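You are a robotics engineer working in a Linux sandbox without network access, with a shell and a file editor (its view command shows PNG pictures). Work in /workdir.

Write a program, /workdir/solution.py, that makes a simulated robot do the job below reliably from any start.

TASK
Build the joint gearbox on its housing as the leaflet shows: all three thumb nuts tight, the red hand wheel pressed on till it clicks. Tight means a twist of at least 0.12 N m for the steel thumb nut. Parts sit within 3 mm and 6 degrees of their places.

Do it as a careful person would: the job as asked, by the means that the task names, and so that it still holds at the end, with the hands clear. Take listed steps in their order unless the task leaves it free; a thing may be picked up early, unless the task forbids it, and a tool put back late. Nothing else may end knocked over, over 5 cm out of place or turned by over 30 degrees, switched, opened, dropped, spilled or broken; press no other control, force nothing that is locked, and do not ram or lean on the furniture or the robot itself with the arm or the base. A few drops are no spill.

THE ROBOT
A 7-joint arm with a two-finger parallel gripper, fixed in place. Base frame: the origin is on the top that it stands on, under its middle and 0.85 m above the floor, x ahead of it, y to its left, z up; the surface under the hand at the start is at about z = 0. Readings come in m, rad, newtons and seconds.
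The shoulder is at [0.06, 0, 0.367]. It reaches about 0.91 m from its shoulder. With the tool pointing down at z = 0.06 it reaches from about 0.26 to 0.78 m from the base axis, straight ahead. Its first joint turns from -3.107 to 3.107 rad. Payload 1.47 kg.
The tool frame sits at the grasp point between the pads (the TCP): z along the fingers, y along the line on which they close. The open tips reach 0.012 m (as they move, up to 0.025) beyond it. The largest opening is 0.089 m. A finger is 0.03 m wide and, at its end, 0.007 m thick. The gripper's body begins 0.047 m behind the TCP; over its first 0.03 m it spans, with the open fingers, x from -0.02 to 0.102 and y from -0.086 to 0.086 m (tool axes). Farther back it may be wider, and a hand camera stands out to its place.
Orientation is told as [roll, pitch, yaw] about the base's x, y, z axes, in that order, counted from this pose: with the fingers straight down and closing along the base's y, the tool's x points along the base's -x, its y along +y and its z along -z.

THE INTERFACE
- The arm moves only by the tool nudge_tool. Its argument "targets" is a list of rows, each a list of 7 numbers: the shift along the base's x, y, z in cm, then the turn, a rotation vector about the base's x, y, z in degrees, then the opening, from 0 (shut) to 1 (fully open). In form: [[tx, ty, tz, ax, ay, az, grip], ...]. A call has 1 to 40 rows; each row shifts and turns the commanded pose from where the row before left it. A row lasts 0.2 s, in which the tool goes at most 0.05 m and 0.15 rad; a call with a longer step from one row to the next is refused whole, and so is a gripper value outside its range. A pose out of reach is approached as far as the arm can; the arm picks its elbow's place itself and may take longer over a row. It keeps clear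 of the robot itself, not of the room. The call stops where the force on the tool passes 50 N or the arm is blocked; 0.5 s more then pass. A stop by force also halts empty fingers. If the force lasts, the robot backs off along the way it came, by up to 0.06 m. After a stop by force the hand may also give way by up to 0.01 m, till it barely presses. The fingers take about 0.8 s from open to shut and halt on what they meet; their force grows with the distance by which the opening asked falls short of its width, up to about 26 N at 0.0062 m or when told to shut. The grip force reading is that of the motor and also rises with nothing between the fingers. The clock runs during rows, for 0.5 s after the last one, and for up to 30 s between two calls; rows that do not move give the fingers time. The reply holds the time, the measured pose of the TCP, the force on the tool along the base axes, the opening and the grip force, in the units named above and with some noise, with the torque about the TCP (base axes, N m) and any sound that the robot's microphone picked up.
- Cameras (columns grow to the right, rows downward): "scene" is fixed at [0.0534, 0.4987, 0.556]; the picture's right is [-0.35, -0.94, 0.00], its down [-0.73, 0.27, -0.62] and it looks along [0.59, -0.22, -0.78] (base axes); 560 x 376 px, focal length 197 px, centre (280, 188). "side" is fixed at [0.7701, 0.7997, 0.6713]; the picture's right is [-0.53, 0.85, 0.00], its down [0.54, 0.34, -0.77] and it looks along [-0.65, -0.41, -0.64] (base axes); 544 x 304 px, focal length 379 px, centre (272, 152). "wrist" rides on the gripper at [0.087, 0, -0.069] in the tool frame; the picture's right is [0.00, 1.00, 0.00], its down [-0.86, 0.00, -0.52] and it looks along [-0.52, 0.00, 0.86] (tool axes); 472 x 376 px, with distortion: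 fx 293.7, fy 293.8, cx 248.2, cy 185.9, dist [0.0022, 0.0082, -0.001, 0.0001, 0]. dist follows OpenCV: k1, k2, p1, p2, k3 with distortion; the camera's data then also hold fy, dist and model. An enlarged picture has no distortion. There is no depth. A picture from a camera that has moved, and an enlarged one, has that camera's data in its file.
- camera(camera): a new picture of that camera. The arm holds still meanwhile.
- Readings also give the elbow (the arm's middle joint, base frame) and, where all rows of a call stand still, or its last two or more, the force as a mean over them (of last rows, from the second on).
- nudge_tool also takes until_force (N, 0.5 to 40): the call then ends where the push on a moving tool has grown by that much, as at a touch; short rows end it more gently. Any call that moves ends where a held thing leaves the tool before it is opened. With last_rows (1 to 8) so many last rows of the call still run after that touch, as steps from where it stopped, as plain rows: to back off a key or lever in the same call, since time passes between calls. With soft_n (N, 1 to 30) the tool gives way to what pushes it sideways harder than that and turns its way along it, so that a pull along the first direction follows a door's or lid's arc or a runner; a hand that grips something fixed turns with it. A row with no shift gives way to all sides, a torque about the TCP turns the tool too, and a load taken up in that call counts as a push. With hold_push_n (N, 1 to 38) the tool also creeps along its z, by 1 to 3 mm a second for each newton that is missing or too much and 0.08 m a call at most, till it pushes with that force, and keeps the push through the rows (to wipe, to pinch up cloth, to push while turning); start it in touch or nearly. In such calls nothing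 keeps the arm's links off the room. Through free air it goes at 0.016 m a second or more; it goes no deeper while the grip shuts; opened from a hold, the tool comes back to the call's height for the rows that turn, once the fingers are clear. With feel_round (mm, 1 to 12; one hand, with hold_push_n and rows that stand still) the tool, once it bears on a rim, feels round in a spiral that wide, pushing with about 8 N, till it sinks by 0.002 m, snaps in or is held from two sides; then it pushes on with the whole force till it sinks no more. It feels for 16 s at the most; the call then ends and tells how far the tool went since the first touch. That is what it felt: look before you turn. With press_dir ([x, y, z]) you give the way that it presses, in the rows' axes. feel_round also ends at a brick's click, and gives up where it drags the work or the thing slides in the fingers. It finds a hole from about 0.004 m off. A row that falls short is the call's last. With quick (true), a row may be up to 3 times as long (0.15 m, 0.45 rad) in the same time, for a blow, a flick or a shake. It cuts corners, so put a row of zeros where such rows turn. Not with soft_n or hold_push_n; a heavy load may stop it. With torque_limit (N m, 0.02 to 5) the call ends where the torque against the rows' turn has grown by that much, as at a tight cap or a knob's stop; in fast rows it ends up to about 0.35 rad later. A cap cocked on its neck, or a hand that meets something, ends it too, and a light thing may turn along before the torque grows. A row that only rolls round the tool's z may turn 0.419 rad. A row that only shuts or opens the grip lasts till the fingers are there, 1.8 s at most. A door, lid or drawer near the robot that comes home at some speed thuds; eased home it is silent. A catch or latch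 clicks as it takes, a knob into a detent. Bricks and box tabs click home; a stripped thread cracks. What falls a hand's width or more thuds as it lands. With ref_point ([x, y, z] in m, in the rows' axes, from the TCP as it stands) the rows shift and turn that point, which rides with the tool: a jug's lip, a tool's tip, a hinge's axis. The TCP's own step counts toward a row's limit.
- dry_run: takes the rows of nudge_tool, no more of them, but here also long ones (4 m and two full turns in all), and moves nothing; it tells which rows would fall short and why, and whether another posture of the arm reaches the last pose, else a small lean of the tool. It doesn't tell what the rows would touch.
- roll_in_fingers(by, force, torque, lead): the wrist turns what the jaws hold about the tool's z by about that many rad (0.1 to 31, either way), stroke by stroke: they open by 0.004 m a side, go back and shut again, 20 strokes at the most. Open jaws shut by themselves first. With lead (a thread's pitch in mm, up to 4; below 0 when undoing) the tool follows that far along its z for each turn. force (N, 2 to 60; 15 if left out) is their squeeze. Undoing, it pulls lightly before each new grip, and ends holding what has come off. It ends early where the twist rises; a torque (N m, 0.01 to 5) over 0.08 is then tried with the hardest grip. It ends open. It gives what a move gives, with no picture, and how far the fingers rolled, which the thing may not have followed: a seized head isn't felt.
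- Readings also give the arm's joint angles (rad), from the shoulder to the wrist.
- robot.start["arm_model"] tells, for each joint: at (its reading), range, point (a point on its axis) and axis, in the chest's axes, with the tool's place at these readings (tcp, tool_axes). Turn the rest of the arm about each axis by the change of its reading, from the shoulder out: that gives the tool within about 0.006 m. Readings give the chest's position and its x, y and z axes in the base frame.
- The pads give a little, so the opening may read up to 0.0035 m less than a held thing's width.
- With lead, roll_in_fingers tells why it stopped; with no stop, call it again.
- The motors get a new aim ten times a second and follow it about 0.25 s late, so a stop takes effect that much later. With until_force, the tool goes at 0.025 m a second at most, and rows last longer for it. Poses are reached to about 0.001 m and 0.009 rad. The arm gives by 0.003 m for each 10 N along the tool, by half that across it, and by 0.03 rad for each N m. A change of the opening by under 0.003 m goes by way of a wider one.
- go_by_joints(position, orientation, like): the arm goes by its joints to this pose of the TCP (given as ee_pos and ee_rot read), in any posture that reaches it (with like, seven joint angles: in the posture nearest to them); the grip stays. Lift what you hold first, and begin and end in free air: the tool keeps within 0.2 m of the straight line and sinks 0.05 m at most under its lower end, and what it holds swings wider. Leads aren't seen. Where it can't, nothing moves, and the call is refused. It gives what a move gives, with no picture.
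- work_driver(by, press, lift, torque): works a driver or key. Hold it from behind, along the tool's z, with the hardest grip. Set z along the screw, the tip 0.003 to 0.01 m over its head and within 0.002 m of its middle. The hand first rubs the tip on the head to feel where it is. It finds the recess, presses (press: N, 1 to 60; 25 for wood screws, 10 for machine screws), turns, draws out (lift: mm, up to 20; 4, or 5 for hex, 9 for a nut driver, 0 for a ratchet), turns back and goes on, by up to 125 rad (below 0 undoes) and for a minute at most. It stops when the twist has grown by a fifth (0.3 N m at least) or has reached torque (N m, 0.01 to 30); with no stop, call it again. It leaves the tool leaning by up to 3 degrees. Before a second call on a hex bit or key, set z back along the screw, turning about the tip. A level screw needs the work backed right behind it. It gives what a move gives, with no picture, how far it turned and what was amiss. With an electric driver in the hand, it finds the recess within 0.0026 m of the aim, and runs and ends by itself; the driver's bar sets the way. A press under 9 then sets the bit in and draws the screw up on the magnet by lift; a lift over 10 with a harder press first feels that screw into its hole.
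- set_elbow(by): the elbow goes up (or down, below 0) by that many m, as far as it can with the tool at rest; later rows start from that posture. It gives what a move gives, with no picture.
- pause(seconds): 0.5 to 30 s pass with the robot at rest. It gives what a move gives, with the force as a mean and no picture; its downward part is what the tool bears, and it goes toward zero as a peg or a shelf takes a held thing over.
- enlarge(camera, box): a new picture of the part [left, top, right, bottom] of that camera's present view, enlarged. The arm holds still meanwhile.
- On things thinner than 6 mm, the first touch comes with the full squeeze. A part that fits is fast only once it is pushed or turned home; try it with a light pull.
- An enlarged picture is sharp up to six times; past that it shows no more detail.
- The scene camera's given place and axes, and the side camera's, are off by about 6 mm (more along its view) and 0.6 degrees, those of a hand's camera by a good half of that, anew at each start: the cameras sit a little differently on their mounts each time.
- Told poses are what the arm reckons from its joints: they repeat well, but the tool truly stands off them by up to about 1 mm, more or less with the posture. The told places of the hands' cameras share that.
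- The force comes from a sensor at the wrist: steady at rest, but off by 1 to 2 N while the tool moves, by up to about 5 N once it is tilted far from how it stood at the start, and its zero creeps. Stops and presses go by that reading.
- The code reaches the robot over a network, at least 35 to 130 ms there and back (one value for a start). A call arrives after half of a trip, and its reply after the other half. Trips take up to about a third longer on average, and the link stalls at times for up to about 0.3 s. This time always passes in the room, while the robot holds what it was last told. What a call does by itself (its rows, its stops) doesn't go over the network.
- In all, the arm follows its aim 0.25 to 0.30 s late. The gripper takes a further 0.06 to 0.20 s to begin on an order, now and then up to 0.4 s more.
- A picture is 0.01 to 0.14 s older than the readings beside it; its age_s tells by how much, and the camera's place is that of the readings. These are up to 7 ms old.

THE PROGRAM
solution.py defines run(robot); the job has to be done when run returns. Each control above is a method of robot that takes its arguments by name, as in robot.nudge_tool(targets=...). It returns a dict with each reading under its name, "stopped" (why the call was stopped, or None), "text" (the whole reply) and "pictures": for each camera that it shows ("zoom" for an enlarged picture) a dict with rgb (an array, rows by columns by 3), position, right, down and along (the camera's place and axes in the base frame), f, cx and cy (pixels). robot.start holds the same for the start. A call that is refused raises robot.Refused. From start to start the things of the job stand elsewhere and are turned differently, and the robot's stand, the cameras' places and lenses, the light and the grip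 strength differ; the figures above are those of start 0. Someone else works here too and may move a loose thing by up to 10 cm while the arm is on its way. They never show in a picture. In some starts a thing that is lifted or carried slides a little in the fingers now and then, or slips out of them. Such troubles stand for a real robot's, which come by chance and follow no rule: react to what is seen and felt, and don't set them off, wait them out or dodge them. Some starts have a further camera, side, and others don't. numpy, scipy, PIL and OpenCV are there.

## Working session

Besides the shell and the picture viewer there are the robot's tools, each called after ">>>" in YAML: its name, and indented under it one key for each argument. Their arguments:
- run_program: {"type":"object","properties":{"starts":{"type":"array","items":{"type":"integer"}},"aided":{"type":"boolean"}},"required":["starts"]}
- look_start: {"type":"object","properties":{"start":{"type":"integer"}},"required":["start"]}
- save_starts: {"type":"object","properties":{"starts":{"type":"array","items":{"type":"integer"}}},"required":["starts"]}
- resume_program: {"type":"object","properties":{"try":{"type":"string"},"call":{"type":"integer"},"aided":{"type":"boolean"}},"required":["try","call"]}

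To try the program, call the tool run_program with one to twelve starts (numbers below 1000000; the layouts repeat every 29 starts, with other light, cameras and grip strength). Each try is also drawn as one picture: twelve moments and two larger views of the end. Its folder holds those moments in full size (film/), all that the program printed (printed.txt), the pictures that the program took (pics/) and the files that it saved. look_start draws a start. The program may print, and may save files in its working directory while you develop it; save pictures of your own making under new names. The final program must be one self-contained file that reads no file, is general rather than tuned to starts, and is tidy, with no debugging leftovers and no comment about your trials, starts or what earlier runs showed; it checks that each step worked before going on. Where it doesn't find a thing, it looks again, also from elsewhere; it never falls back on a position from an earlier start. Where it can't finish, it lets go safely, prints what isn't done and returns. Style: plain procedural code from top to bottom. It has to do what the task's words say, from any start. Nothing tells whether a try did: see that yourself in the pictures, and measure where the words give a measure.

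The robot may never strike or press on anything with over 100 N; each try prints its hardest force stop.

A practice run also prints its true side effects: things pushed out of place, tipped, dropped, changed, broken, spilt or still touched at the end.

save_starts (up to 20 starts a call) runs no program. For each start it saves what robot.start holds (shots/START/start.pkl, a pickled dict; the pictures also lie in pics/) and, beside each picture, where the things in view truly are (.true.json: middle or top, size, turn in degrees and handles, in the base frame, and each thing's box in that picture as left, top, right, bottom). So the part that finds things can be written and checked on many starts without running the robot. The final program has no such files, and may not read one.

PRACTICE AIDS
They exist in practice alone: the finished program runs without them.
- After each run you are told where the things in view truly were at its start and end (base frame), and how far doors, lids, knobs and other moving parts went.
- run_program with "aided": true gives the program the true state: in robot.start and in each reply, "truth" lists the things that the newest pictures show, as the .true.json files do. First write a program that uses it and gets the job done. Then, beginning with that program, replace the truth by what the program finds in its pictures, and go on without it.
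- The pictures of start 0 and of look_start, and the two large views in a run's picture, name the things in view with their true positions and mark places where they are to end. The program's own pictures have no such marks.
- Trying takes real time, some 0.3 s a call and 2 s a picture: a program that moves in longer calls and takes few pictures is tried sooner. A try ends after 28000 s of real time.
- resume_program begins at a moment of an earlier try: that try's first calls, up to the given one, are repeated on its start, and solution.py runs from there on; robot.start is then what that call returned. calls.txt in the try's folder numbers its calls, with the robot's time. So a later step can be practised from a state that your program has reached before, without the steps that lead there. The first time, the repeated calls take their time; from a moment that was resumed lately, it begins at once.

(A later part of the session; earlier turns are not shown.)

>>> run_program:
  starts: [151,157,161,147,158,165,173,146,154,169,163,160]

```text
start 151: the program ran to its end; ended at 906 s after 728 calls; force stops 0; side effects: none; picture: runs/017_start151/film.png
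truly, at the start (base frame, m): red cam shaft middle [0.3, 0.549, 0.045], turned 20.0 degrees; ball bearing middle [0.142, 0.476, 0.024], turned 6.0 degrees; brass roller middle [0.125, 0.714, 0.01], turned -147.0 degrees; brass roller middle [0.404, 0.513, 0.01], turned 107.0 degrees; brass roller middle [0.129, 0.556, 0.01], turned -14.0 degrees; brass roller middle [0.205, 0.567, 0.028], turned -20.0 degrees; brass roller middle [0.085, 0.47, 0.01], turned 156.0 degrees; brass roller middle [0.126, 0.394, 0.01], turned 70.0 degrees; brass roller middle [0.148, 0.743, 0.01], turned -170.0 degrees; brass roller middle [0.366, 0.522, 0.028], turned 156.0 degrees; brass roller middle [0.301, 0.743, 0.007], turned 179.0 degrees; blue lobed disc middle [0.197, 0.265, 0.028], turned -70.0 degrees; cover ring middle [0.32, 0.175, 0.03], turned -90.0 degrees; yellow output flange middle [0.195, 0.155, 0.037], turned -90.0 degrees; steel thumb nut middle [0.369, 0.406, 0.025], turned 57.0 degrees; steel thumb nut middle [0.38, 0.618, 0.025], turned -59.0 degrees
truly, at the end (base frame, m): red cam shaft middle [0.268, 0.411, 0.065], turned 0.0 degrees; ball bearing middle [0.268, 0.41, 0.044], turned -10.0 degrees; brass roller middle [0.317, 0.41, 0.048], turned -173.0 degrees; brass roller middle [0.305, 0.377, 0.048], turned 113.0 degrees; brass roller middle [0.239, 0.456, 0.048], turned -74.0 degrees; brass roller middle [0.216, 0.393, 0.048], turned -5.0 degrees; brass roller middle [0.216, 0.428, 0.048], turned 141.0 degrees; brass roller middle [0.239, 0.366, 0.048], turned 58.0 degrees; brass roller middle [0.305, 0.444, 0.048], turned -176.0 degrees; brass roller middle [0.274, 0.359, 0.048], turned 143.0 degrees; brass roller middle [0.274, 0.461, 0.048],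 turned -2.0 degrees; blue lobed disc middle [0.268, 0.411, 0.048], turned -90.0 degrees; cover ring middle [0.265, 0.411, 0.062], turned -50.0 degrees; yellow output flange middle [0.265, 0.411, 0.059], turned -90.0 degrees; steel thumb nut middle [0.239, 0.365, 0.073], turned 82.0 degrees; steel thumb nut middle [0.317, 0.41, 0.073], turned -58.0 degrees
The gearbox is built.

start 157: the program ran to its end; ended at 906 s after 660 calls; force stops 0; side effects: none; picture: runs/017_start157/film.png
truly, at the start (base frame, m): red cam shaft middle [0.316, 0.503, 0.045], turned -172.0 degrees; ball bearing middle [0.357, 0.401, 0.006], turned -11.0 degrees; brass roller middle [0.219, 0.542, 0.028], turned -176.0 degrees; brass roller middle [0.073, 0.547, 0.01], turned -167.0 degrees; brass roller middle [0.051, 0.349, 0.01], turned 147.0 degrees; brass roller middle [0.194, 0.73, 0.007], turned 0.0 degrees; brass roller middle [0.184, 0.595, 0.028], turned 83.0 degrees; brass roller middle [0.139, 0.776, 0.01], turned 34.0 degrees; brass roller middle [0.061, 0.397, 0.01], turned -84.0 degrees; brass roller middle [0.049, 0.702, 0.01], turned 4.0 degrees; brass roller middle [0.313, 0.456, 0.028], turned -59.0 degrees; blue lobed disc middle [0.147, 0.265, 0.028], turned -70.0 degrees; cover ring middle [0.27, 0.175, 0.03], turned -90.0 degrees; yellow output flange middle [0.078, 0.458, 0.027], turned 169.0 degrees; steel thumb nut middle [0.354, 0.554, 0.007], turned -177.0 degrees; steel thumb nut middle [0.319, 0.699, 0.025], turned 38.0 degrees
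truly, at the end (base frame, m): red cam shaft middle [0.218, 0.411, 0.065], turned 2.0 degrees; ball bearing middle [0.218, 0.41, 0.044], turned 7.0 degrees; brass roller middle [0.224, 0.359, 0.048], turned 162.0 degrees; brass roller middle [0.267, 0.411, 0.048], turned 151.0 degrees; brass roller middle [0.255, 0.377, 0.048], turned 96.0 degrees; brass roller middle [0.224, 0.461, 0.048], turned -83.0 degrees; brass roller middle [0.166, 0.428, 0.048], turned 99.0 degrees; brass roller middle [0.255, 0.444, 0.048], turned 159.0 degrees; brass roller middle [0.166, 0.393, 0.048], turned -89.0 degrees; brass roller middle [0.189, 0.455, 0.048], turned -19.0 degrees; brass roller middle [0.189, 0.366, 0.048], turned -66.0 degrees; blue lobed disc middle [0.218, 0.41, 0.048], turned -90.0 degrees; cover ring middle [0.215, 0.41, 0.062], turned -50.0 degrees; yellow output flange middle [0.215, 0.411, 0.059], turned 90.0 degrees; steel thumb nut middle [0.189, 0.365, 0.073], turned -178.0 degrees; steel thumb nut middle [0.189, 0.455, 0.073], turned 115.0 degrees
The gearbox is built.

start 161: the program ran to its end; ended at 1016 s after 763 calls; force stops 0; side effects: none; picture: runs/017_start161/film.png
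truly, at the start (base frame, m): red cam shaft middle [0.33, 0.104, 0.045], turned 15.0 degrees; ball bearing middle [0.184, 0.067, 0.006], turned -7.0 degrees; brass roller middle [0.583, 0.359, 0.01], turned -1.0 degrees; brass roller middle [0.614, 0.195, 0.028], turned -169.0 degrees; brass roller middle [0.588, 0.163, 0.028], turned 70.0 degrees; brass roller middle [0.558, 0.138, 0.028], turned -166.0 degrees; brass roller middle [0.266, 0.14, 0.01], turned -15.0 degrees; brass roller middle [0.432, 0.255, 0.007], turned -135.0 degrees; brass roller middle [0.646, 0.221, 0.028], turned -171.0 degrees; brass roller middle [0.508, 0.067, 0.028], turned 94.0 degrees; brass roller middle [0.343, -0.097, 0.028], turned 56.0 degrees; blue lobed disc middle [0.256, -0.023, 0.028], turned -115.0 degrees; cover ring middle [0.279, -0.173, 0.03], turned -135.0 degrees; yellow output flange middle [0.177, -0.099, 0.037], turned -135.0 degrees; steel thumb nut middle [0.635, 0.34, 0.007], turned -158.0 degrees; steel thumb nut middle [0.592, 0.115, 0.025], turned -138.0 degrees
truly, at the end (base frame, m): red cam shaft middle [0.409, 0.029, 0.065], turned -46.0 degrees; ball bearing middle [0.409, 0.029, 0.044], turned 55.0 degrees; brass roller middle [0.458, 0.027, 0.048], turned -9.0 degrees; brass roller middle [0.42, 0.081, 0.048], turned -176.0 degrees; brass roller middle [0.411, -0.02, 0.048], turned 44.0 degrees; brass roller middle [0.385, 0.078, 0.048], turned -164.0 degrees; brass roller middle [0.377, -0.011, 0.048], turned -37.0 degrees; brass roller middle [0.449, 0.061, 0.048], turned -50.0 degrees; brass roller middle [0.444, -0.005, 0.048], turned 168.0 degrees; brass roller middle [0.357, 0.018, 0.048], turned 72.0 degrees; brass roller middle [0.36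, 0.054, 0.048], turned 73.0 degrees; blue lobed disc middle [0.409, 0.03, 0.048], turned -135.0 degrees; cover ring middle [0.407, 0.031, 0.062], turned -96.0 degrees; yellow output flange middle [0.407, 0.032, 0.059], turned -44.0 degrees; steel thumb nut middle [0.443, -0.005, 0.073], turned 95.0 degrees; steel thumb nut middle [0.356, 0.018, 0.073], turned -138.0 degrees
The gearbox is built.

start 147: the program ran to its end; ended at 824 s after 611 calls; force stops 0; side effects: none; picture: runs/017_start147/film.png
truly, at the start (base frame, m): red cam shaft middle [0.231, 0.563, 0.045], turned -149.0 degrees; ball bearing middle [0.38, 0.517, 0.024], turned 153.0 degrees; brass roller middle [0.119, 0.674, 0.01], turned -153.0 degrees; brass roller middle [0.097, 0.59, 0.01], turned -172.0 degrees; brass roller middle [0.103, 0.38, 0.01], turned 99.0 degrees; brass roller middle [0.129, 0.597, 0.01], turned -25.0 degrees; brass roller middle [0.163, 0.769, 0.01], turned -18.0 degrees; brass roller middle [0.131, 0.452, 0.01], turned -23.0 degrees; brass roller middle [0.078, 0.56, 0.01], turned -128.0 degrees; brass roller middle [0.328, 0.731, 0.01], turned -69.0 degrees; brass roller middle [0.275, 0.522, 0.028], turned -103.0 degrees; blue lobed disc middle [0.197, 0.265, 0.028], turned -70.0 degrees; cover ring middle [0.32, 0.175, 0.03], turned -90.0 degrees; yellow output flange middle [0.195, 0.155, 0.037], turned -90.0 degrees; steel thumb nut middle [0.311, 0.673, 0.025], turned 158.0 degrees; steel thumb nut middle [0.363, 0.731, 0.007], turned 25.0 degrees
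truly, at the end (base frame, m): red cam shaft middle [0.269, 0.41, 0.065], turned 0.0 degrees; ball bearing middle [0.269, 0.409, 0.044], turned 137.0 degrees; brass roller middle [0.24, 0.454, 0.048], turned -155.0 degrees; brass roller middle [0.318, 0.409, 0.048], turned 175.0 degrees; brass roller middle [0.275, 0.358, 0.048], turned 85.0 degrees; brass roller middle [0.217, 0.427, 0.048], turned -42.0 degrees; brass roller middle [0.275, 0.461, 0.048], turned -169.0 degrees; brass roller middle [0.217, 0.392, 0.048], turned -9.0 degrees; brass roller middle [0.306, 0.376, 0.048], turned -163.0 degrees; brass roller middle [0.305, 0.443, 0.048], turned 52.0 degrees; brass roller middle [0.239, 0.364, 0.048], turned -107.0 degrees; blue lobed disc middle [0.268, 0.409, 0.048], turned -91.0 degrees; cover ring middle [0.266, 0.409, 0.062], turned -50.0 degrees; yellow output flange middle [0.266, 0.41, 0.059], turned -92.0 degrees; steel thumb nut middle [0.318, 0.409, 0.073], turned 138.0 degrees; steel thumb nut middle [0.24, 0.455, 0.073], turned 108.0 degrees
The gearbox is built.

start 158: the program ran to its end; ended at 883 s after 652 calls; force stops 0; side effects: none; picture: runs/017_start158/film.png
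truly, at the start (base frame, m): red cam shaft middle [0.371, 0.613, 0.045], turned -111.0 degrees; ball bearing middle [0.3, 0.293, 0.024], turned 169.0 degrees; brass roller middle [0.384, 0.53, 0.028], turned -48.0 degrees; brass roller middle [0.167, 0.739, 0.007], turned 175.0 degrees; brass roller middle [0.129, 0.531, 0.01], turned 20.0 degrees; brass roller middle [0.137, 0.753, 0.01], turned -71.0 degrees; brass roller middle [0.156, 0.566, 0.028], turned -115.0 degrees; brass roller middle [0.386, 0.343, 0.028], turned 48.0 degrees; brass roller middle [0.177, 0.787, 0.01], turned 61.0 degrees; brass roller middle [0.1, 0.525, 0.01], turned -3.0 degrees; brass roller middle [0.162, 0.363, 0.028], turned -7.0 degrees; blue lobed disc middle [0.197, 0.265, 0.028], turned -70.0 degrees; cover ring middle [0.32, 0.175, 0.03], turned -90.0 degrees; yellow output flange middle [0.086, 0.388, 0.019], turned -2.0 degrees; steel thumb nut middle [0.376, 0.449, 0.025], turned 99.0 degrees; steel thumb nut middle [0.275, 0.518, 0.025], turned 95.0 degrees
truly, at the end (base frame, m): red cam shaft middle [0.269, 0.41, 0.065], turned 0.0 degrees; ball bearing middle [0.269, 0.41, 0.044], turned -176.0 degrees; brass roller middle [0.217, 0.392, 0.048], turned -44.0 degrees; brass roller middle [0.275, 0.461, 0.048], turned 108.0 degrees; brass roller middle [0.216, 0.428, 0.048], turned 1.0 degrees; brass roller middle [0.239, 0.455, 0.048], turned -175.0 degrees; brass roller middle [0.305, 0.377, 0.048], turned -124.0 degrees; brass roller middle [0.275, 0.359, 0.048], turned 63.0 degrees; brass roller middle [0.305, 0.443, 0.048], turned -63.0 degrees; brass roller middle [0.318, 0.41, 0.048], turned -29.0 degrees; brass roller middle [0.239, 0.365, 0.048], turned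 4.0 degrees; blue lobed disc middle [0.269, 0.41, 0.048], turned -90.0 degrees; cover ring middle [0.266, 0.41, 0.062], turned -50.0 degrees; yellow output flange middle [0.266, 0.41, 0.059], turned 0.0 degrees; steel thumb nut middle [0.318, 0.41, 0.073], turned 99.0 degrees; steel thumb nut middle [0.24, 0.365, 0.073], turned 91.0 degrees
The gearbox is built.

start 165: the program ran to its end; ended at 948 s after 705 calls; force stops 0; side effects: none; picture: runs/017_start165/film.png
truly, at the start (base frame, m): red cam shaft middle [0.186, 0.759, 0.009], turned 4.0 degrees; ball bearing middle [0.378, 0.307, 0.024], turned 170.0 degrees; brass roller middle [0.077, 0.678, 0.01], turned 160.0 degrees; brass roller middle [0.402, 0.732, 0.01], turned 152.0 degrees; brass roller middle [0.288, 0.279, 0.028], turned 140.0 degrees; brass roller middle [0.12, 0.406, 0.007], turned 91.0 degrees; brass roller middle [0.127, 0.696, 0.007], turned 89.0 degrees; brass roller middle [0.106, 0.755, 0.01], turned -106.0 degrees; brass roller middle [0.195, 0.677, 0.028], turned 79.0 degrees; brass roller middle [0.363, 0.644, 0.028], turned 103.0 degrees; brass roller middle [0.257, 0.633, 0.028], turned -54.0 degrees; blue lobed disc middle [0.197, 0.265, 0.028], turned -70.0 degrees; cover ring middle [0.32, 0.175, 0.03], turned -90.0 degrees; yellow output flange middle [0.195, 0.155, 0.037], turned -90.0 degrees; steel thumb nut middle [0.31, 0.664, 0.025], turned 8.0 degrees; steel thumb nut middle [0.209, 0.525, 0.025], turned -153.0 degrees
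truly, at the end (base frame, m): red cam shaft middle [0.268, 0.41, 0.065], turned 2.0 degrees; ball bearing middle [0.268, 0.41, 0.044], turned -174.0 degrees; brass roller middle [0.317, 0.409, 0.048], turned 145.0 degrees; brass roller middle [0.239, 0.455, 0.048], turned 76.0 degrees; brass roller middle [0.239, 0.365, 0.048], turned 157.0 degrees; brass roller middle [0.216, 0.392, 0.048], turned -174.0 degrees; brass roller middle [0.305, 0.443, 0.048], turned 75.0 degrees; brass roller middle [0.216, 0.428, 0.048], turned 66.0 degrees; brass roller middle [0.304, 0.376, 0.048], turned 90.0 degrees; brass roller middle [0.274, 0.358, 0.048], turned -67.0 degrees; blue lobed disc middle [0.268, 0.41, 0.048], turned -91.0 degrees; cover ring middle [0.265, 0.409, 0.062], turned -50.0 degrees; yellow output flange middle [0.265, 0.41, 0.059], turned -91.0 degrees; steel thumb nut middle [0.239, 0.455, 0.073], turned 8.0 degrees; steel thumb nut middle [0.239, 0.365, 0.073], turned -168.0 degrees; steel thumb nut middle [0.317, 0.409, 0.073], turned -118.0 degrees
The gearbox is built.

start 173: the program ran to its end; ended at 969 s after 728 calls; force stops 0; side effects: none; picture: runs/017_start173/film.png
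truly, at the start (base frame, m): red cam shaft middle [0.115, 0.503, 0.027], turned 47.0 degrees; ball bearing middle [0.407, 0.527, 0.016], turned -87.0 degrees; brass roller middle [0.318, 0.727, 0.01], turned 135.0 degrees; brass roller middle [0.13, 0.619, 0.007], turned -89.0 degrees; brass roller middle [0.308, 0.548, 0.028], turned 67.0 degrees; brass roller middle [0.259, 0.734, 0.01], turned 56.0 degrees; brass roller middle [0.106, 0.626, 0.01], turned -139.0 degrees; brass roller middle [0.364, 0.339, 0.028], turned 117.0 degrees; brass roller middle [0.399, 0.669, 0.01], turned -121.0 degrees; brass roller middle [0.206, 0.684, 0.028], turned 81.0 degrees; brass roller middle [0.397, 0.633, 0.01], turned -60.0 degrees; blue lobed disc middle [0.197, 0.265, 0.028], turned -70.0 degrees; cover ring middle [0.32, 0.175, 0.03], turned -90.0 degrees; yellow output flange middle [0.195, 0.155, 0.037], turned -90.0 degrees; steel thumb nut middle [0.379, 0.426, 0.025], turned -87.0 degrees; steel thumb nut middle [0.352, 0.597, 0.025], turned -156.0 degrees
truly, at the end (base frame, m): red cam shaft middle [0.269, 0.41, 0.065], turned 1.0 degrees; ball bearing middle [0.269, 0.41, 0.044], turned -158.0 degrees; brass roller middle [0.318, 0.41, 0.048], turned -150.0 degrees; brass roller middle [0.275, 0.359, 0.048], turned 62.0 degrees; brass roller middle [0.306, 0.443, 0.048], turned 133.0 degrees; brass roller middle [0.305, 0.377, 0.048], turned -163.0 degrees; brass roller middle [0.239, 0.365, 0.048], turned 117.0 degrees; brass roller middle [0.24, 0.455, 0.048], turned 14.0 degrees; brass roller middle [0.217, 0.428, 0.048], turned 80.0 degrees; brass roller middle [0.217, 0.392, 0.048], turned 134.0 degrees; blue lobed disc middle [0.269, 0.41, 0.048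], turned -91.0 degrees; cover ring middle [0.266, 0.41, 0.062], turned -50.0 degrees; yellow output flange middle [0.266, 0.41, 0.059], turned -91.0 degrees; steel thumb nut middle [0.24, 0.365, 0.073], turned -73.0 degrees; steel thumb nut middle [0.24, 0.455, 0.073], turned -153.0 degrees; steel thumb nut middle [0.318, 0.41, 0.073], turned 173.0 degrees
The gearbox is built.

start 146: the program ran to its end; ended at 1484 s after 1238 calls; force stops 0; side effects: none; picture: runs/017_start146/film.png
truly, at the start (base frame, m): red cam shaft middle [0.092, 0.584, 0.027], turned -40.0 degrees; ball bearing middle [0.377, 0.25, 0.024], turned -99.0 degrees; brass roller middle [0.144, 0.437, 0.028], turned 159.0 degrees; brass roller middle [0.312, 0.48, 0.028], turned 117.0 degrees; brass roller middle [0.37, 0.52, 0.028], turned 176.0 degrees; brass roller middle [0.41, 0.305, 0.01], turned 85.0 degrees; brass roller middle [0.13, 0.514, 0.007], turned 90.0 degrees; brass roller middle [0.398, 0.373, 0.01], turned -175.0 degrees; brass roller middle [0.155, 0.316, 0.028], turned 117.0 degrees; brass roller middle [0.303, 0.601, 0.028], turned -164.0 degrees; brass roller middle [0.403, 0.422, 0.01], turned -24.0 degrees; blue lobed disc middle [0.077, 0.314, 0.01], turned 166.0 degrees; cover ring middle [0.32, 0.075, 0.03], turned -90.0 degrees; yellow output flange middle [0.195, 0.055, 0.037], turned -90.0 degrees; steel thumb nut middle [0.184, 0.639, 0.01], turned -19.0 degrees; steel thumb nut middle [0.359, 0.462, 0.025], turned -74.0 degrees
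truly, at the end (base frame, m): red cam shaft middle [0.268, 0.31, 0.065], turned -1.0 degrees; ball bearing middle [0.268, 0.31, 0.044], turned -85.0 degrees; brass roller middle [0.274, 0.259, 0.048], turned 129.0 degrees; brass roller middle [0.305, 0.277, 0.048], turned 93.0 degrees; brass roller middle [0.317, 0.31, 0.048], turned 148.0 degrees; brass roller middle [0.216, 0.293, 0.048], turned 83.0 degrees; brass roller middle [0.305, 0.344, 0.048], turned 33.0 degrees; brass roller middle [0.239, 0.265, 0.048], turned 114.0 degrees; brass roller middle [0.274, 0.362, 0.048], turned -174.0 degrees; blue lobed disc middle [0.268, 0.31, 0.048], turned 180.0 degrees; cover ring middle [0.265, 0.311, 0.062], turned -50.0 degrees; yellow output flange middle [0.195, 0.055, 0.037], turned -90.0 degrees; steel thumb nut middle [0.345, 0.501, 0.028], turned -45.0 degrees; steel thumb nut middle [0.239, 0.355, 0.073], turned -68.0 degrees; steel thumb nut middle [0.239, 0.265, 0.073], turned -92.0 degrees; red hand wheel middle [0.083, 0.449, 0.009], turned 78.0 degrees
Not done: nut, flange, wheel

start 154: the program ran to its end; ended at 913 s after 683 calls; force stops 0; side effects: none; picture: runs/017_start154/film.png
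truly, at the start (base frame, m): red cam shaft middle [0.386, 0.245, 0.045], turned 110.0 degrees; ball bearing middle [0.264, -0.031, 0.006], turned -142.0 degrees; brass roller middle [0.408, 0.364, 0.01], turned -84.0 degrees; brass roller middle [0.12, 0.619, 0.01], turned 85.0 degrees; brass roller middle [0.289, 0.439, 0.028], turned -19.0 degrees; brass roller middle [0.38, 0.37, 0.028], turned 168.0 degrees; brass roller middle [0.162, 0.619, 0.028], turned 169.0 degrees; brass roller middle [0.202, 0.658, 0.01], turned 124.0 degrees; brass roller middle [0.113, 0.576, 0.01], turned 160.0 degrees; brass roller middle [0.4, 0.455, 0.007], turned 91.0 degrees; brass roller middle [0.37, 0.564, 0.028], turned -101.0 degrees; blue lobed disc middle [0.197, 0.165, 0.028], turned -70.0 degrees; cover ring middle [0.32, 0.075, 0.03], turned -90.0 degrees; yellow output flange middle [0.195, 0.055, 0.037], turned -90.0 degrees; steel thumb nut middle [0.167, 0.506, 0.025], turned -105.0 degrees; steel thumb nut middle [0.169, 0.457, 0.025], turned 140.0 degrees
truly, at the end (base frame, m): red cam shaft middle [0.269, 0.31, 0.065], turned 2.0 degrees; ball bearing middle [0.268, 0.31, 0.044], turned -60.0 degrees; brass roller middle [0.274, 0.259, 0.048], turned -73.0 degrees; brass roller middle [0.274, 0.361, 0.048], turned 51.0 degrees; brass roller middle [0.217, 0.292, 0.048], turned -7.0 degrees; brass roller middle [0.239, 0.265, 0.048], turned 168.0 degrees; brass roller middle [0.318, 0.31, 0.048], turned 147.0 degrees; brass roller middle [0.305, 0.343, 0.048], turned 103.0 degrees; brass roller middle [0.305, 0.277, 0.048], turned 140.0 degrees; brass roller middle [0.216, 0.328, 0.048], turned -111.0 degrees; blue lobed disc middle [0.268, 0.31, 0.048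], turned -90.0 degrees; cover ring middle [0.266, 0.31, 0.062], turned -10.0 degrees; yellow output flange middle [0.265, 0.31, 0.059], turned -90.0 degrees; steel thumb nut middle [0.239, 0.355, 0.073], turned -120.0 degrees; steel thumb nut middle [0.239, 0.265, 0.073], turned 124.0 degrees; steel thumb nut middle [0.317, 0.31, 0.073], turned 26.0 degrees
The gearbox is built.

start 169: the program ran to its end; ended at 942 s after 733 calls; force stops 0; side effects: none; picture: runs/017_start169/film.png
truly, at the start (base frame, m): red cam shaft middle [0.099, 0.291, 0.027], turned 156.0 degrees; ball bearing middle [0.289, 0.29, 0.024], turned -71.0 degrees; brass roller middle [0.155, 0.532, 0.028], turned -44.0 degrees; brass roller middle [0.094, 0.402, 0.01], turned 155.0 degrees; brass roller middle [0.35, 0.616, 0.028], turned 120.0 degrees; brass roller middle [0.404, 0.496, 0.007], turned -85.0 degrees; brass roller middle [0.277, 0.718, 0.028], turned 157.0 degrees; brass roller middle [0.163, 0.716, 0.028], turned 114.0 degrees; brass roller middle [0.135, 0.746, 0.01], turned 90.0 degrees; brass roller middle [0.161, 0.429, 0.028], turned -54.0 degrees; brass roller middle [0.107, 0.645, 0.01], turned -136.0 degrees; blue lobed disc middle [0.197, 0.265, 0.028], turned -70.0 degrees; cover ring middle [0.32, 0.175, 0.03], turned -90.0 degrees; yellow output flange middle [0.195, 0.155, 0.037], turned -90.0 degrees; steel thumb nut middle [0.235, 0.69, 0.025], turned 116.0 degrees; steel thumb nut middle [0.381, 0.539, 0.025], turned 67.0 degrees
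truly, at the end (base frame, m): red cam shaft middle [0.268, 0.41, 0.065], turned -2.0 degrees; ball bearing middle [0.268, 0.41, 0.044], turned -58.0 degrees; brass roller middle [0.274, 0.358, 0.048], turned -42.0 degrees; brass roller middle [0.305, 0.376, 0.048], turned 141.0 degrees; brass roller middle [0.316, 0.41, 0.048], turned 155.0 degrees; brass roller middle [0.305, 0.444, 0.048], turned 85.0 degrees; brass roller middle [0.274, 0.461, 0.048], turned -137.0 degrees; brass roller middle [0.238, 0.365, 0.048], turned -64.0 degrees; brass roller middle [0.216, 0.428, 0.048], turned -155.0 degrees; blue lobed disc middle [0.268, 0.41, 0.048], turned -90.0 degrees; cover ring middle [0.265, 0.41, 0.062], turned -50.0 degrees; yellow output flange middle [0.265, 0.41, 0.059], turned -91.0 degrees; steel thumb nut middle [0.239, 0.455, 0.073], turned 116.0 degrees; steel thumb nut middle [0.317, 0.41, 0.073], turned 67.0 degrees; steel thumb nut middle [0.238, 0.365, 0.073], turned -140.0 degrees; red hand wheel middle [0.265, 0.41, 0.088], turned -170.0 degrees
The gearbox is built.

start 163: the program ran to its end; ended at 997 s after 717 calls; force stops 0; side effects: none; picture: runs/017_start163/film.png
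truly, at the start (base frame, m): red cam shaft middle [0.379, 0.288, 0.045], turned -36.0 degrees; ball bearing middle [0.152, 0.397, 0.024], turned -113.0 degrees; brass roller middle [0.143, 0.471, 0.028], turned 173.0 degrees; brass roller middle [0.224, 0.634, 0.007], turned -9.0 degrees; brass roller middle [0.117, 0.544, 0.01], turned 25.0 degrees; brass roller middle [0.148, 0.514, 0.028], turned -95.0 degrees; brass roller middle [0.32, 0.212, 0.028], turned -109.0 degrees; brass roller middle [0.1, 0.491, 0.01], turned -5.0 degrees; brass roller middle [0.227, 0.573, 0.028], turned -94.0 degrees; brass roller middle [0.403, 0.337, 0.01], turned 169.0 degrees; brass roller middle [0.4, 0.445, 0.007], turned 90.0 degrees; blue lobed disc middle [0.197, 0.165, 0.028], turned -70.0 degrees; cover ring middle [0.32, 0.075, 0.03], turned -90.0 degrees; yellow output flange middle [0.195, 0.055, 0.037], turned -90.0 degrees; steel thumb nut middle [0.401, 0.574, 0.01], turned -129.0 degrees; steel thumb nut middle [0.303, 0.594, 0.025], turned 72.0 degrees
truly, at the end (base frame, m): red cam shaft middle [0.268, 0.311, 0.065], turned 0.0 degrees; ball bearing middle [0.268, 0.311, 0.044], turned -128.0 degrees; brass roller middle [0.274, 0.259, 0.048], turned 150.0 degrees; brass roller middle [0.304, 0.344, 0.048], turned -115.0 degrees; brass roller middle [0.316, 0.31, 0.048], turned 3.0 degrees; brass roller middle [0.216, 0.328, 0.048], turned -107.0 degrees; brass roller middle [0.238, 0.265, 0.048], turned -96.0 degrees; brass roller middle [0.304, 0.277, 0.048], turned -36.0 degrees; brass roller middle [0.239, 0.356, 0.048], turned -103.0 degrees; brass roller middle [0.215, 0.292, 0.048], turned 4.0 degrees; brass roller middle [0.274, 0.361, 0.048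], turned -155.0 degrees; blue lobed disc middle [0.268, 0.31, 0.048], turned -90.0 degrees; cover ring middle [0.264, 0.31, 0.062], turned -50.0 degrees; yellow output flange middle [0.265, 0.311, 0.059], turned -90.0 degrees; steel thumb nut middle [0.316, 0.31, 0.073], turned 54.0 degrees; steel thumb nut middle [0.238, 0.355, 0.073], turned 56.0 degrees
The gearbox is built.

start 160: the program ran to its end; ended at 839 s after 635 calls; force stops 0; side effects: none; picture: runs/017_start160/film.png
truly, at the start (base frame, m): red cam shaft middle [0.372, 0.498, 0.045], turned 146.0 degrees; ball bearing middle [0.378, 0.439, 0.024], turned 4.0 degrees; brass roller middle [0.12, 0.613, 0.01], turned -137.0 degrees; brass roller middle [0.09, 0.4, 0.01], turned -59.0 degrees; brass roller middle [0.186, 0.527, 0.028], turned -60.0 degrees; brass roller middle [0.274, 0.647, 0.028], turned -50.0 degrees; brass roller middle [0.217, 0.534, 0.028], turned -123.0 degrees; brass roller middle [0.377, 0.603, 0.028], turned -110.0 degrees; brass roller middle [0.412, 0.704, 0.01], turned -12.0 degrees; brass roller middle [0.309, 0.741, 0.01], turned 78.0 degrees; brass roller middle [0.175, 0.616, 0.028], turned -116.0 degrees; blue lobed disc middle [0.197, 0.265, 0.028], turned -70.0 degrees; cover ring middle [0.32, 0.175, 0.03], turned -90.0 degrees; yellow output flange middle [0.195, 0.155, 0.037], turned -90.0 degrees; steel thumb nut middle [0.12, 0.686, 0.007], turned -43.0 degrees; steel thumb nut middle [0.24, 0.706, 0.025], turned 155.0 degrees
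truly, at the end (base frame, m): red cam shaft middle [0.269, 0.411, 0.065], turned 0.0 degrees; ball bearing middle [0.269, 0.411, 0.044], turned 18.0 degrees; brass roller middle [0.24, 0.456, 0.048], turned -162.0 degrees; brass roller middle [0.217, 0.393, 0.048], turned -79.0 degrees; brass roller middle [0.275, 0.36, 0.048], turned -61.0 degrees; brass roller middle [0.317, 0.41, 0.048], turned -60.0 degrees; brass roller middle [0.24, 0.365, 0.048], turned -139.0 degrees; brass roller middle [0.306, 0.377, 0.048], turned -116.0 degrees; brass roller middle [0.306, 0.443, 0.048], turned -60.0 degrees; brass roller middle [0.275, 0.461, 0.048], turned -116.0 degrees; brass roller middle [0.217, 0.428, 0.048], turned -118.0 degrees; blue lobed disc middle [0.268, 0.411, 0.048], turned -91.0 degrees; cover ring middle [0.266, 0.411, 0.062], turned -10.0 degrees; yellow output flange middle [0.266, 0.411, 0.059], turned -92.0 degrees; steel thumb nut middle [0.24, 0.456, 0.073], turned -47.0 degrees; steel thumb nut middle [0.318, 0.411, 0.073], turned 124.0 degrees
The gearbox is built.
```

```bash
cd /workdir && ls runs | tail -15 && ls runs/017_start146 && wc -l solution.py && tail -5 runs/017_start146/printed.txt && ls runs/017_start146/pics | wc -l
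```

```text
016_start139
016_start143
016_start91
017_start146
017_start147
017_start151
017_start154
017_start157
017_start158
017_start160
017_start161
017_start163
017_start165
017_start169
017_start173
calls.txt
film
film.png
pics
printed.txt
solution.py
2179 solution.py
Not done: nut, flange, wheel
930
```

View /workdir/runs/017_start146/film.png

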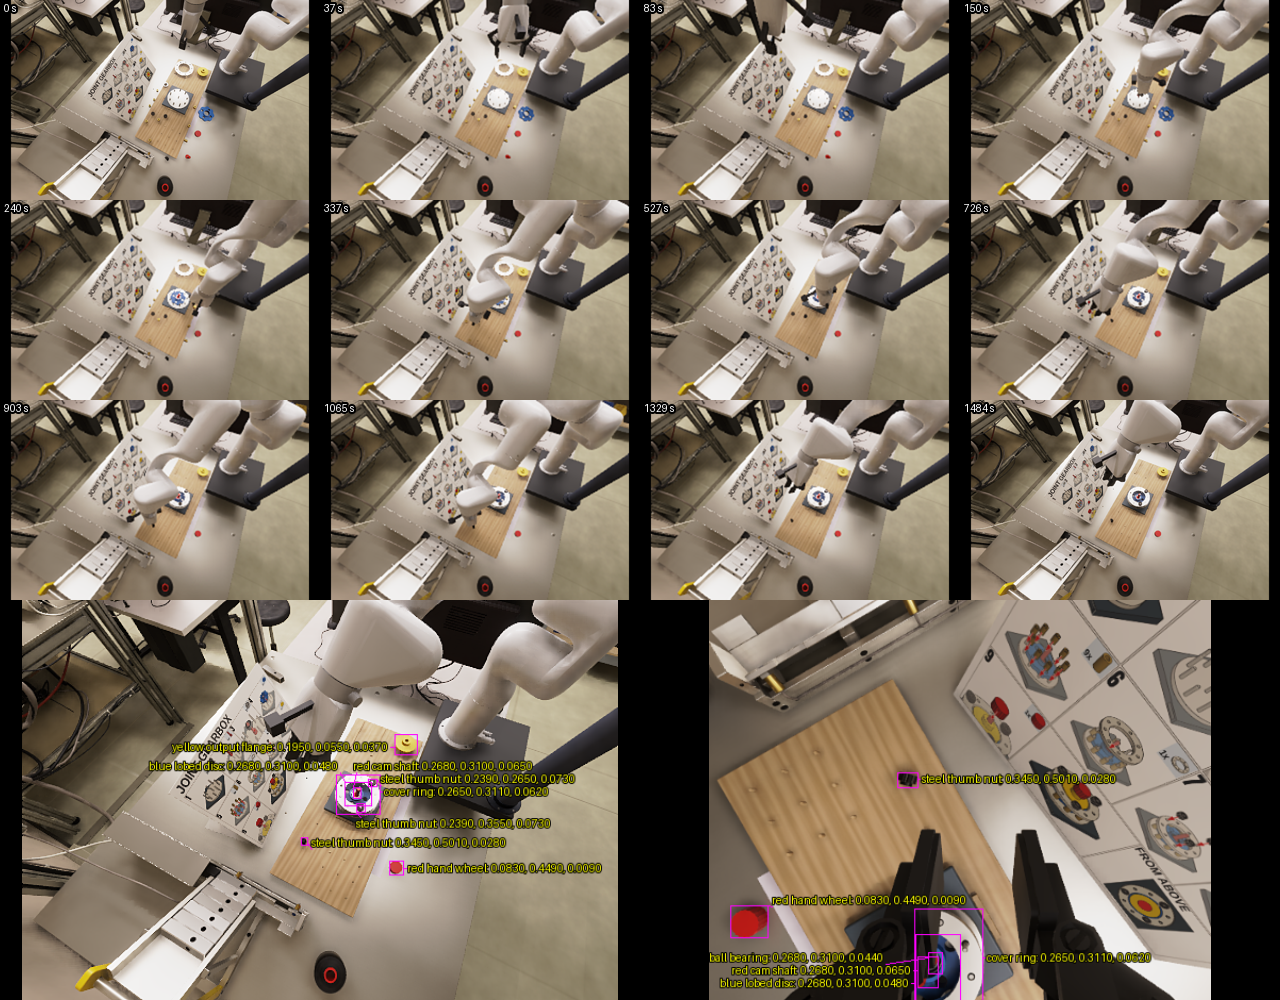

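```bash
cd /workdir && awk 'NR>=620 && NR<=760' runs/017_start146/calls.txt | cut -c1-170
```

```text
620 770.0 s enlarge
621 772.0 s go_by_joints
622 772.7 s nudge_tool
623 772.8 s camera
624 772.9 s enlarge
625 772.9 s enlarge
626 783.4 s nudge_tool
627 785.3 s go_by_joints
628 786.1 s nudge_tool
629 786.1 s enlarge
630 787.0 s nudge_tool
631 789.4 s nudge_tool
632 791.0 s nudge_tool
633 792.1 s nudge_tool
634 793.3 s nudge_tool
635 794.1 s nudge_tool
636 795.7 s nudge_tool
637 798.1 s nudge_tool
638 799.1 s nudge_tool
639 800.5 s nudge_tool
640 801.8 s go_by_joints
641 802.6 s nudge_tool
642 802.7 s camera
643 802.7 s enlarge
644 802.8 s enlarge
645 804.4 s go_by_joints
646 805.2 s nudge_tool
647 805.2 s camera
648 805.3 s enlarge
649 805.4 s enlarge
650 806.8 s go_by_joints
651 807.6 s nudge_tool
652 807.6 s camera
653 807.7 s enlarge
654 807.8 s enlarge
655 809.7 s go_by_joints
656 810.5 s nudge_tool
657 810.6 s camera
658 810.6 s enlarge
659 810.7 s enlarge
660 819.8 s nudge_tool
661 821.6 s go_by_joints
662 822.4 s nudge_tool
663 822.5 s enlarge
664 823.3 s nudge_tool
665 825.7 s nudge_tool
666 827.1 s nudge_tool
667 828.3 s nudge_tool
668 829.5 s nudge_tool
669 830.3 s nudge_tool
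670 831.9 s nudge_tool
671 834.2 s nudge_tool
672 835.2 s nudge_tool
673 836.6 s nudge_tool
674 838.1 s go_by_joints
675 838.9 s nudge_tool
676 839.0 s camera
677 839.0 s enlarge
678 839.1 s enlarge
679 840.7 s go_by_joints
680 841.5 s nudge_tool
681 841.6 s camera
682 841.6 s enlarge
683 841.7 s enlarge
684 843.0 s go_by_joints
685 843.8 s nudge_tool
686 843.8 s camera
687 843.9 s enlarge
688 843.9 s enlarge
689 845.9 s go_by_joints
690 846.7 s nudge_tool
691 846.8 s camera
692 846.8 s enlarge
693 846.9 s enlarge
694 857.2 s nudge_tool
695 859.2 s go_by_joints
696 860.0 s nudge_tool
697 860.1 s enlarge
698 860.9 s nudge_tool
699 863.3 s nudge_tool
700 864.7 s nudge_tool
701 866.0 s nudge_tool
702 867.2 s nudge_tool
703 868.0 s nudge_tool
704 869.6 s nudge_tool
705 872.0 s nudge_tool
706 873.0 s nudge_tool
707 874.4 s nudge_tool
708 875.8 s go_by_joints
709 876.6 s nudge_tool
710 876.6 s camera
711 876.7 s enlarge
712 876.8 s enlarge
713 878.3 s go_by_joints
714 879.1 s nudge_tool
715 879.2 s camera
716 879.2 s enlarge
717 879.3 s enlarge
718 880.6 s go_by_joints
719 881.4 s nudge_tool
720 881.4 s camera
721 881.5 s enlarge
722 881.6 s enlarge
723 883.5 s go_by_joints
724 884.3 s nudge_tool
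725 884.4 s camera
726 884.4 s enlarge
727 884.5 s enlarge
728 894.2 s nudge_tool
729 896.1 s go_by_joints
730 896.9 s nudge_tool
731 897.0 s enlarge
732 897.8 s nudge_tool
733 900.2 s nudge_tool
734 901.6 s nudge_tool
735 902.8 s nudge_tool
736 904.2 s nudge_tool
737 905.0 s nudge_tool
738 906.5 s nudge_tool
739 908.9 s nudge_tool
740 910.5 s nudge_tool
741 911.9 s nudge_tool
742 913.3 s go_by_joints
743 914.1 s nudge_tool
744 914.2 s camera
745 914.2 s enlarge
746 914.3 s enlarge
747 915.9 s go_by_joints
748 916.7 s nudge_tool
749 916.8 s camera
750 916.8 s enlarge
751 916.9 s enlarge
752 918.3 s go_by_joints
753 919.1 s nudge_tool
754 919.3 s camera
755 919.3 s enlarge
756 919.4 s enlarge
757 921.4 s go_by_joints
758 922.2 s nudge_tool
759 922.3 s camera
760 922.4 s enlarge
```

```bash
cd /workdir && wc -l dev/*.py | tail -40 && cat build.sh && grep -n "^def " solution.py
```

```text
   138 dev/a_core.py
    22 dev/a_head.py
    77 dev/a_sizes.py
   140 dev/b_core.py
    37 dev/base0.py
    79 dev/c_pics.py
   120 dev/d_fit.py
   131 dev/e_room.py
     4 dev/ed.py
    55 dev/env.py
     1 dev/env0.py
   155 dev/f_move.py
    34 dev/fake.py
   108 dev/g_look.py
   115 dev/h_map.py
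   283 dev/i_find.py
   341 dev/j_plan.py
   127 dev/k_survey.py
   533 dev/l_hand.py
    52 dev/t_calib.py
    16 dev/t_contacts.py
    28 dev/t_fake.py
    18 dev/t_find.py
    22 dev/t_gap.py
    16 dev/t_look.py
    36 dev/t_odd.py
    14 dev/t_plan.py
     7 dev/t_plot.py
     9 dev/t_state.py
    47 dev/x_collect.py
    33 dev/x_nut.py
    33 dev/x_survey.py
    44 dev/z_dev.py
  2875 total
#!/bin/bash
# concatenates the pieces; "./build.sh final" strips the DEV lines
cd /workdir/dev && cat a_head.py a_sizes.py b_core.py c_pics.py d_fit.py e_room.py f_move.py g_look.py h_map.py i_find.py j_plan.py k_survey.py l_hand.py > ../solution.py
if [ "$1" = final ]; then sed -i '/# DEV$/d' ../solution.py
python3 -c "
import re
s=open('../solution.py').read()
s=re.sub(r'\n+(# -----)',r'\n\n\n\1',s); s=re.sub(r'\n{4,}',r'\n\n\n',s)
open('../solution.py','w').write(s)"
else cat z_dev.py "$@" >> ../solution.py; fi
python3 -m py_compile ../solution.py
108:def unit(v):
112:def turn(rotvec):
116:def rotvec_of(matrix):
120:def pose(position=(0, 0, 0), axes=np.eye(3)):
126:def spun(angle):
130:def shifted(frame, shift):
134:def inverse(frame):
138:def apply(frame, points):
142:def distance(a, b):
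146:def twist_between(a, b):
151:def part_way(a, b, share):
156:def angle_between(a, b):
160:def turn_onto(a, b):
168:def heading(frame):
172:def radial(angles):
176:def around(count):
180:def grid(*axes):
186:def forward(joints):
207:def solve_joints(tools, seeds, rounds=16):
226:def postures(tools):
241:def as_view(picture, correction=np.eye(4)):
255:def project(view, points):
262:def rays(view, pixels):
268:def on_level(view, pixels, height):
273:def in_picture(view, pixels, border=0):
277:def sample(image, pixels):
283:def log_colours(rgb):
287:def spot_board(view):
320:def line(start, end, count):
326:def behind_rounds(rounds, points, eye):
338:def behind_boxes(boxes, frame, points, eye):
345:def rim(x, y, radius, height, count):
354:def outline(shape, eye):
374:def edge_pixels(view, frame, edges):
383:def nearest_edges(view, pixels, normals, reach):
400:def fit(edges_of, frame, views, reaches, slack, slack_axes=np.eye(3), pivot=(0, 0, 0)):
440:def fingertip(width):
445:def hand_boxes(width):
454:def hand_balls(width):
471:def distance_outside(*excesses):
476:def gap_to_boxes(boxes, points):
482:def gap_to_rounds(rounds, points):
489:def gap_to_map(points):
494:def gap_to_stand(points):
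498:def solid_of(kind):
502:def gap_to_part(part, points):
506:def gap_to_ground(points):
511:def rim_points(kind):
516:def gaps(balls, without=None):
537:def carried(balls, tools):
543:def room_to_map(tools, width):
549:def out_of_sight(part, tools):
555:def forearm_room(joints):
561:def room(joints):
571:def note(reply):
582:def is_at(tool, tolerance=5 * MM):
586:def send(aims, **options):
603:def glide(goal, speed=0.15, rest=0, **options):
614:def stand_still():
618:def set_fingers(opening, rest=0):
623:def swing_by_joints(joints, tool):
636:def swing_by_rows(joints, tool):
644:def swing(joints, tool=None):
651:def raise_elbow():
658:def note_touch():
669:def feel_to(tool, speed=0.02):
676:def clear_above(tool):
682:def swing_over(tool, joints):
706:def travel(tool, joints):
718:def hand_view(picture):
724:def wide_view():
728:def lens_pixels(points):
733:def enlarged(corner, times):
741:def close_up(point, span):
749:def sharp_view(points, times=3):
771:def viewpoints(eyes, directions, wrist=None):
790:def finger_edges(width):
802:def calibrate_camera():
825:def shows(view, points, border=3):
833:def tones_of(view):
837:def edges_beside_board(view):
844:def solid_points(view, views, pixels, depths):
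871:def agreed(clouds, tolerance):
878:def crowded(points, radius, count):
882:def rough_cloud(triples):
889:def fine_cloud(views, parts):
900:def other_things(points, above, margin):
909:def build_map():
940:def height_of(kind):
944:def radius_of(kind):
948:def middle_of(part):
952:def edges_for(kind, covers=()):
964:def cut_out(view, kind, place):
980:def colour_match(view, kind, pixel):
1007:def likely_places(kind, views, places, seen):
1022:def edge_field(view):
1029:def silhouette(view, kind, frame):
1038:def colour_overlap(kind, frame, views):
1048:def seal_shows(frame, views):
1060:def rough_poses(kind, place, views, turns):
1088:def best_spin(kind, frame, views, slack):
1095:def level_under(point):
1099:def flipped(kind, frame):
1104:def right_way_round(kind, frame, views):
1114:def cut_outs(views, kind, place):
1118:def rating(kind, frame, views, score):
1125:def is_gone(part, views):
1135:def identify(kind, place, views):
1168:def spot_parts(views, places, wanted):
1196:def fit_board(views):
1219:def built(*kinds):
1223:def loose(*kinds):
1227:def steps_left():
1231:def free_seats(kind):
1249:def seat_for(part):
1256:def on_seat(part, height=None):
1264:def release_heights(kind):
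1269:def release_poses(part):
1277:def rise_of(kind):
1284:def crowding(gap):
1289:def way_up(tools):
1294:def hemmed_in(part):
1298:def way_back(part, tools):
1303:def pose_costs(tools, backs, opening, without=None):
1327:def holds_on(offset, width, bottom, top):
1344:def ways_round(frames, grip, surcharge=0.0):
1354:def exact_ways(part):
1365:def rough_ways(part):
1377:def best_goal(part, hold, width, goals, rise, start):
1392:def upright_tilts(kind):
1396:def resting_tilt(lean, tilts):
1401:def best_way(part, ways, play, goals_for, rise, tilts=(0, 0)):
1440:def free_spots(part):
1461:def resting_poses(kind, hold, spots, tilts):
1472:def plan_move(part, plays, seating=True):
1494:def pushing_poses(part, track):
1510:def plan_push(part):
1535:def plan_next(kind):
1559:def true_up_camera():
1580:def find_board():
1598:def survey():
1633:def grounded(kind, frame):
1640:def look_for(kind, place, radius):
1662:def search(kind):
1668:def find_again(part, radius=0.13):
1677:def span_of(kind):
1681:def edges_among(thing):
1687:def best_fit(part, starts, view, slack, slack_axes=np.eye(3)):
1694:def leg_evidence(flange, frame, view, angles):
1710:def turned_by_legs(flange, frame, view, most):
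1717:def sight_legs(flange):
1734:def look_closely(part):
1752:def measure_hold():
1773:def refit(part, view):
1780:def sight_housing():
1800:def inspect(part):
1815:def find_dropped(part):
1822:def misfit(disc):
1828:def cam_angle(shaft):
1842:def stand_over(place, wrist):
1850:def holding():
1859:def let_go(rise=HOVER):
1867:def take(part, way):
1900:def lift(back=Z * HOVER):
1908:def carry(goals, rise):
1922:def set_down(part, tilts):
1943:def lower(part, seat, height):
1959:def put_on(part, height):
1983:def true_up(disc):
1996:def set_cam(shaft):
2018:def screw_down(nut):
2053:def clicked():
2057:def press_home(wheel):
2075:def accept(part):
2091:def sweep(part, way):
2105:def move(part, way):
2130:def work_on(kind):
2154:def build():
2168:def run(robot):
```

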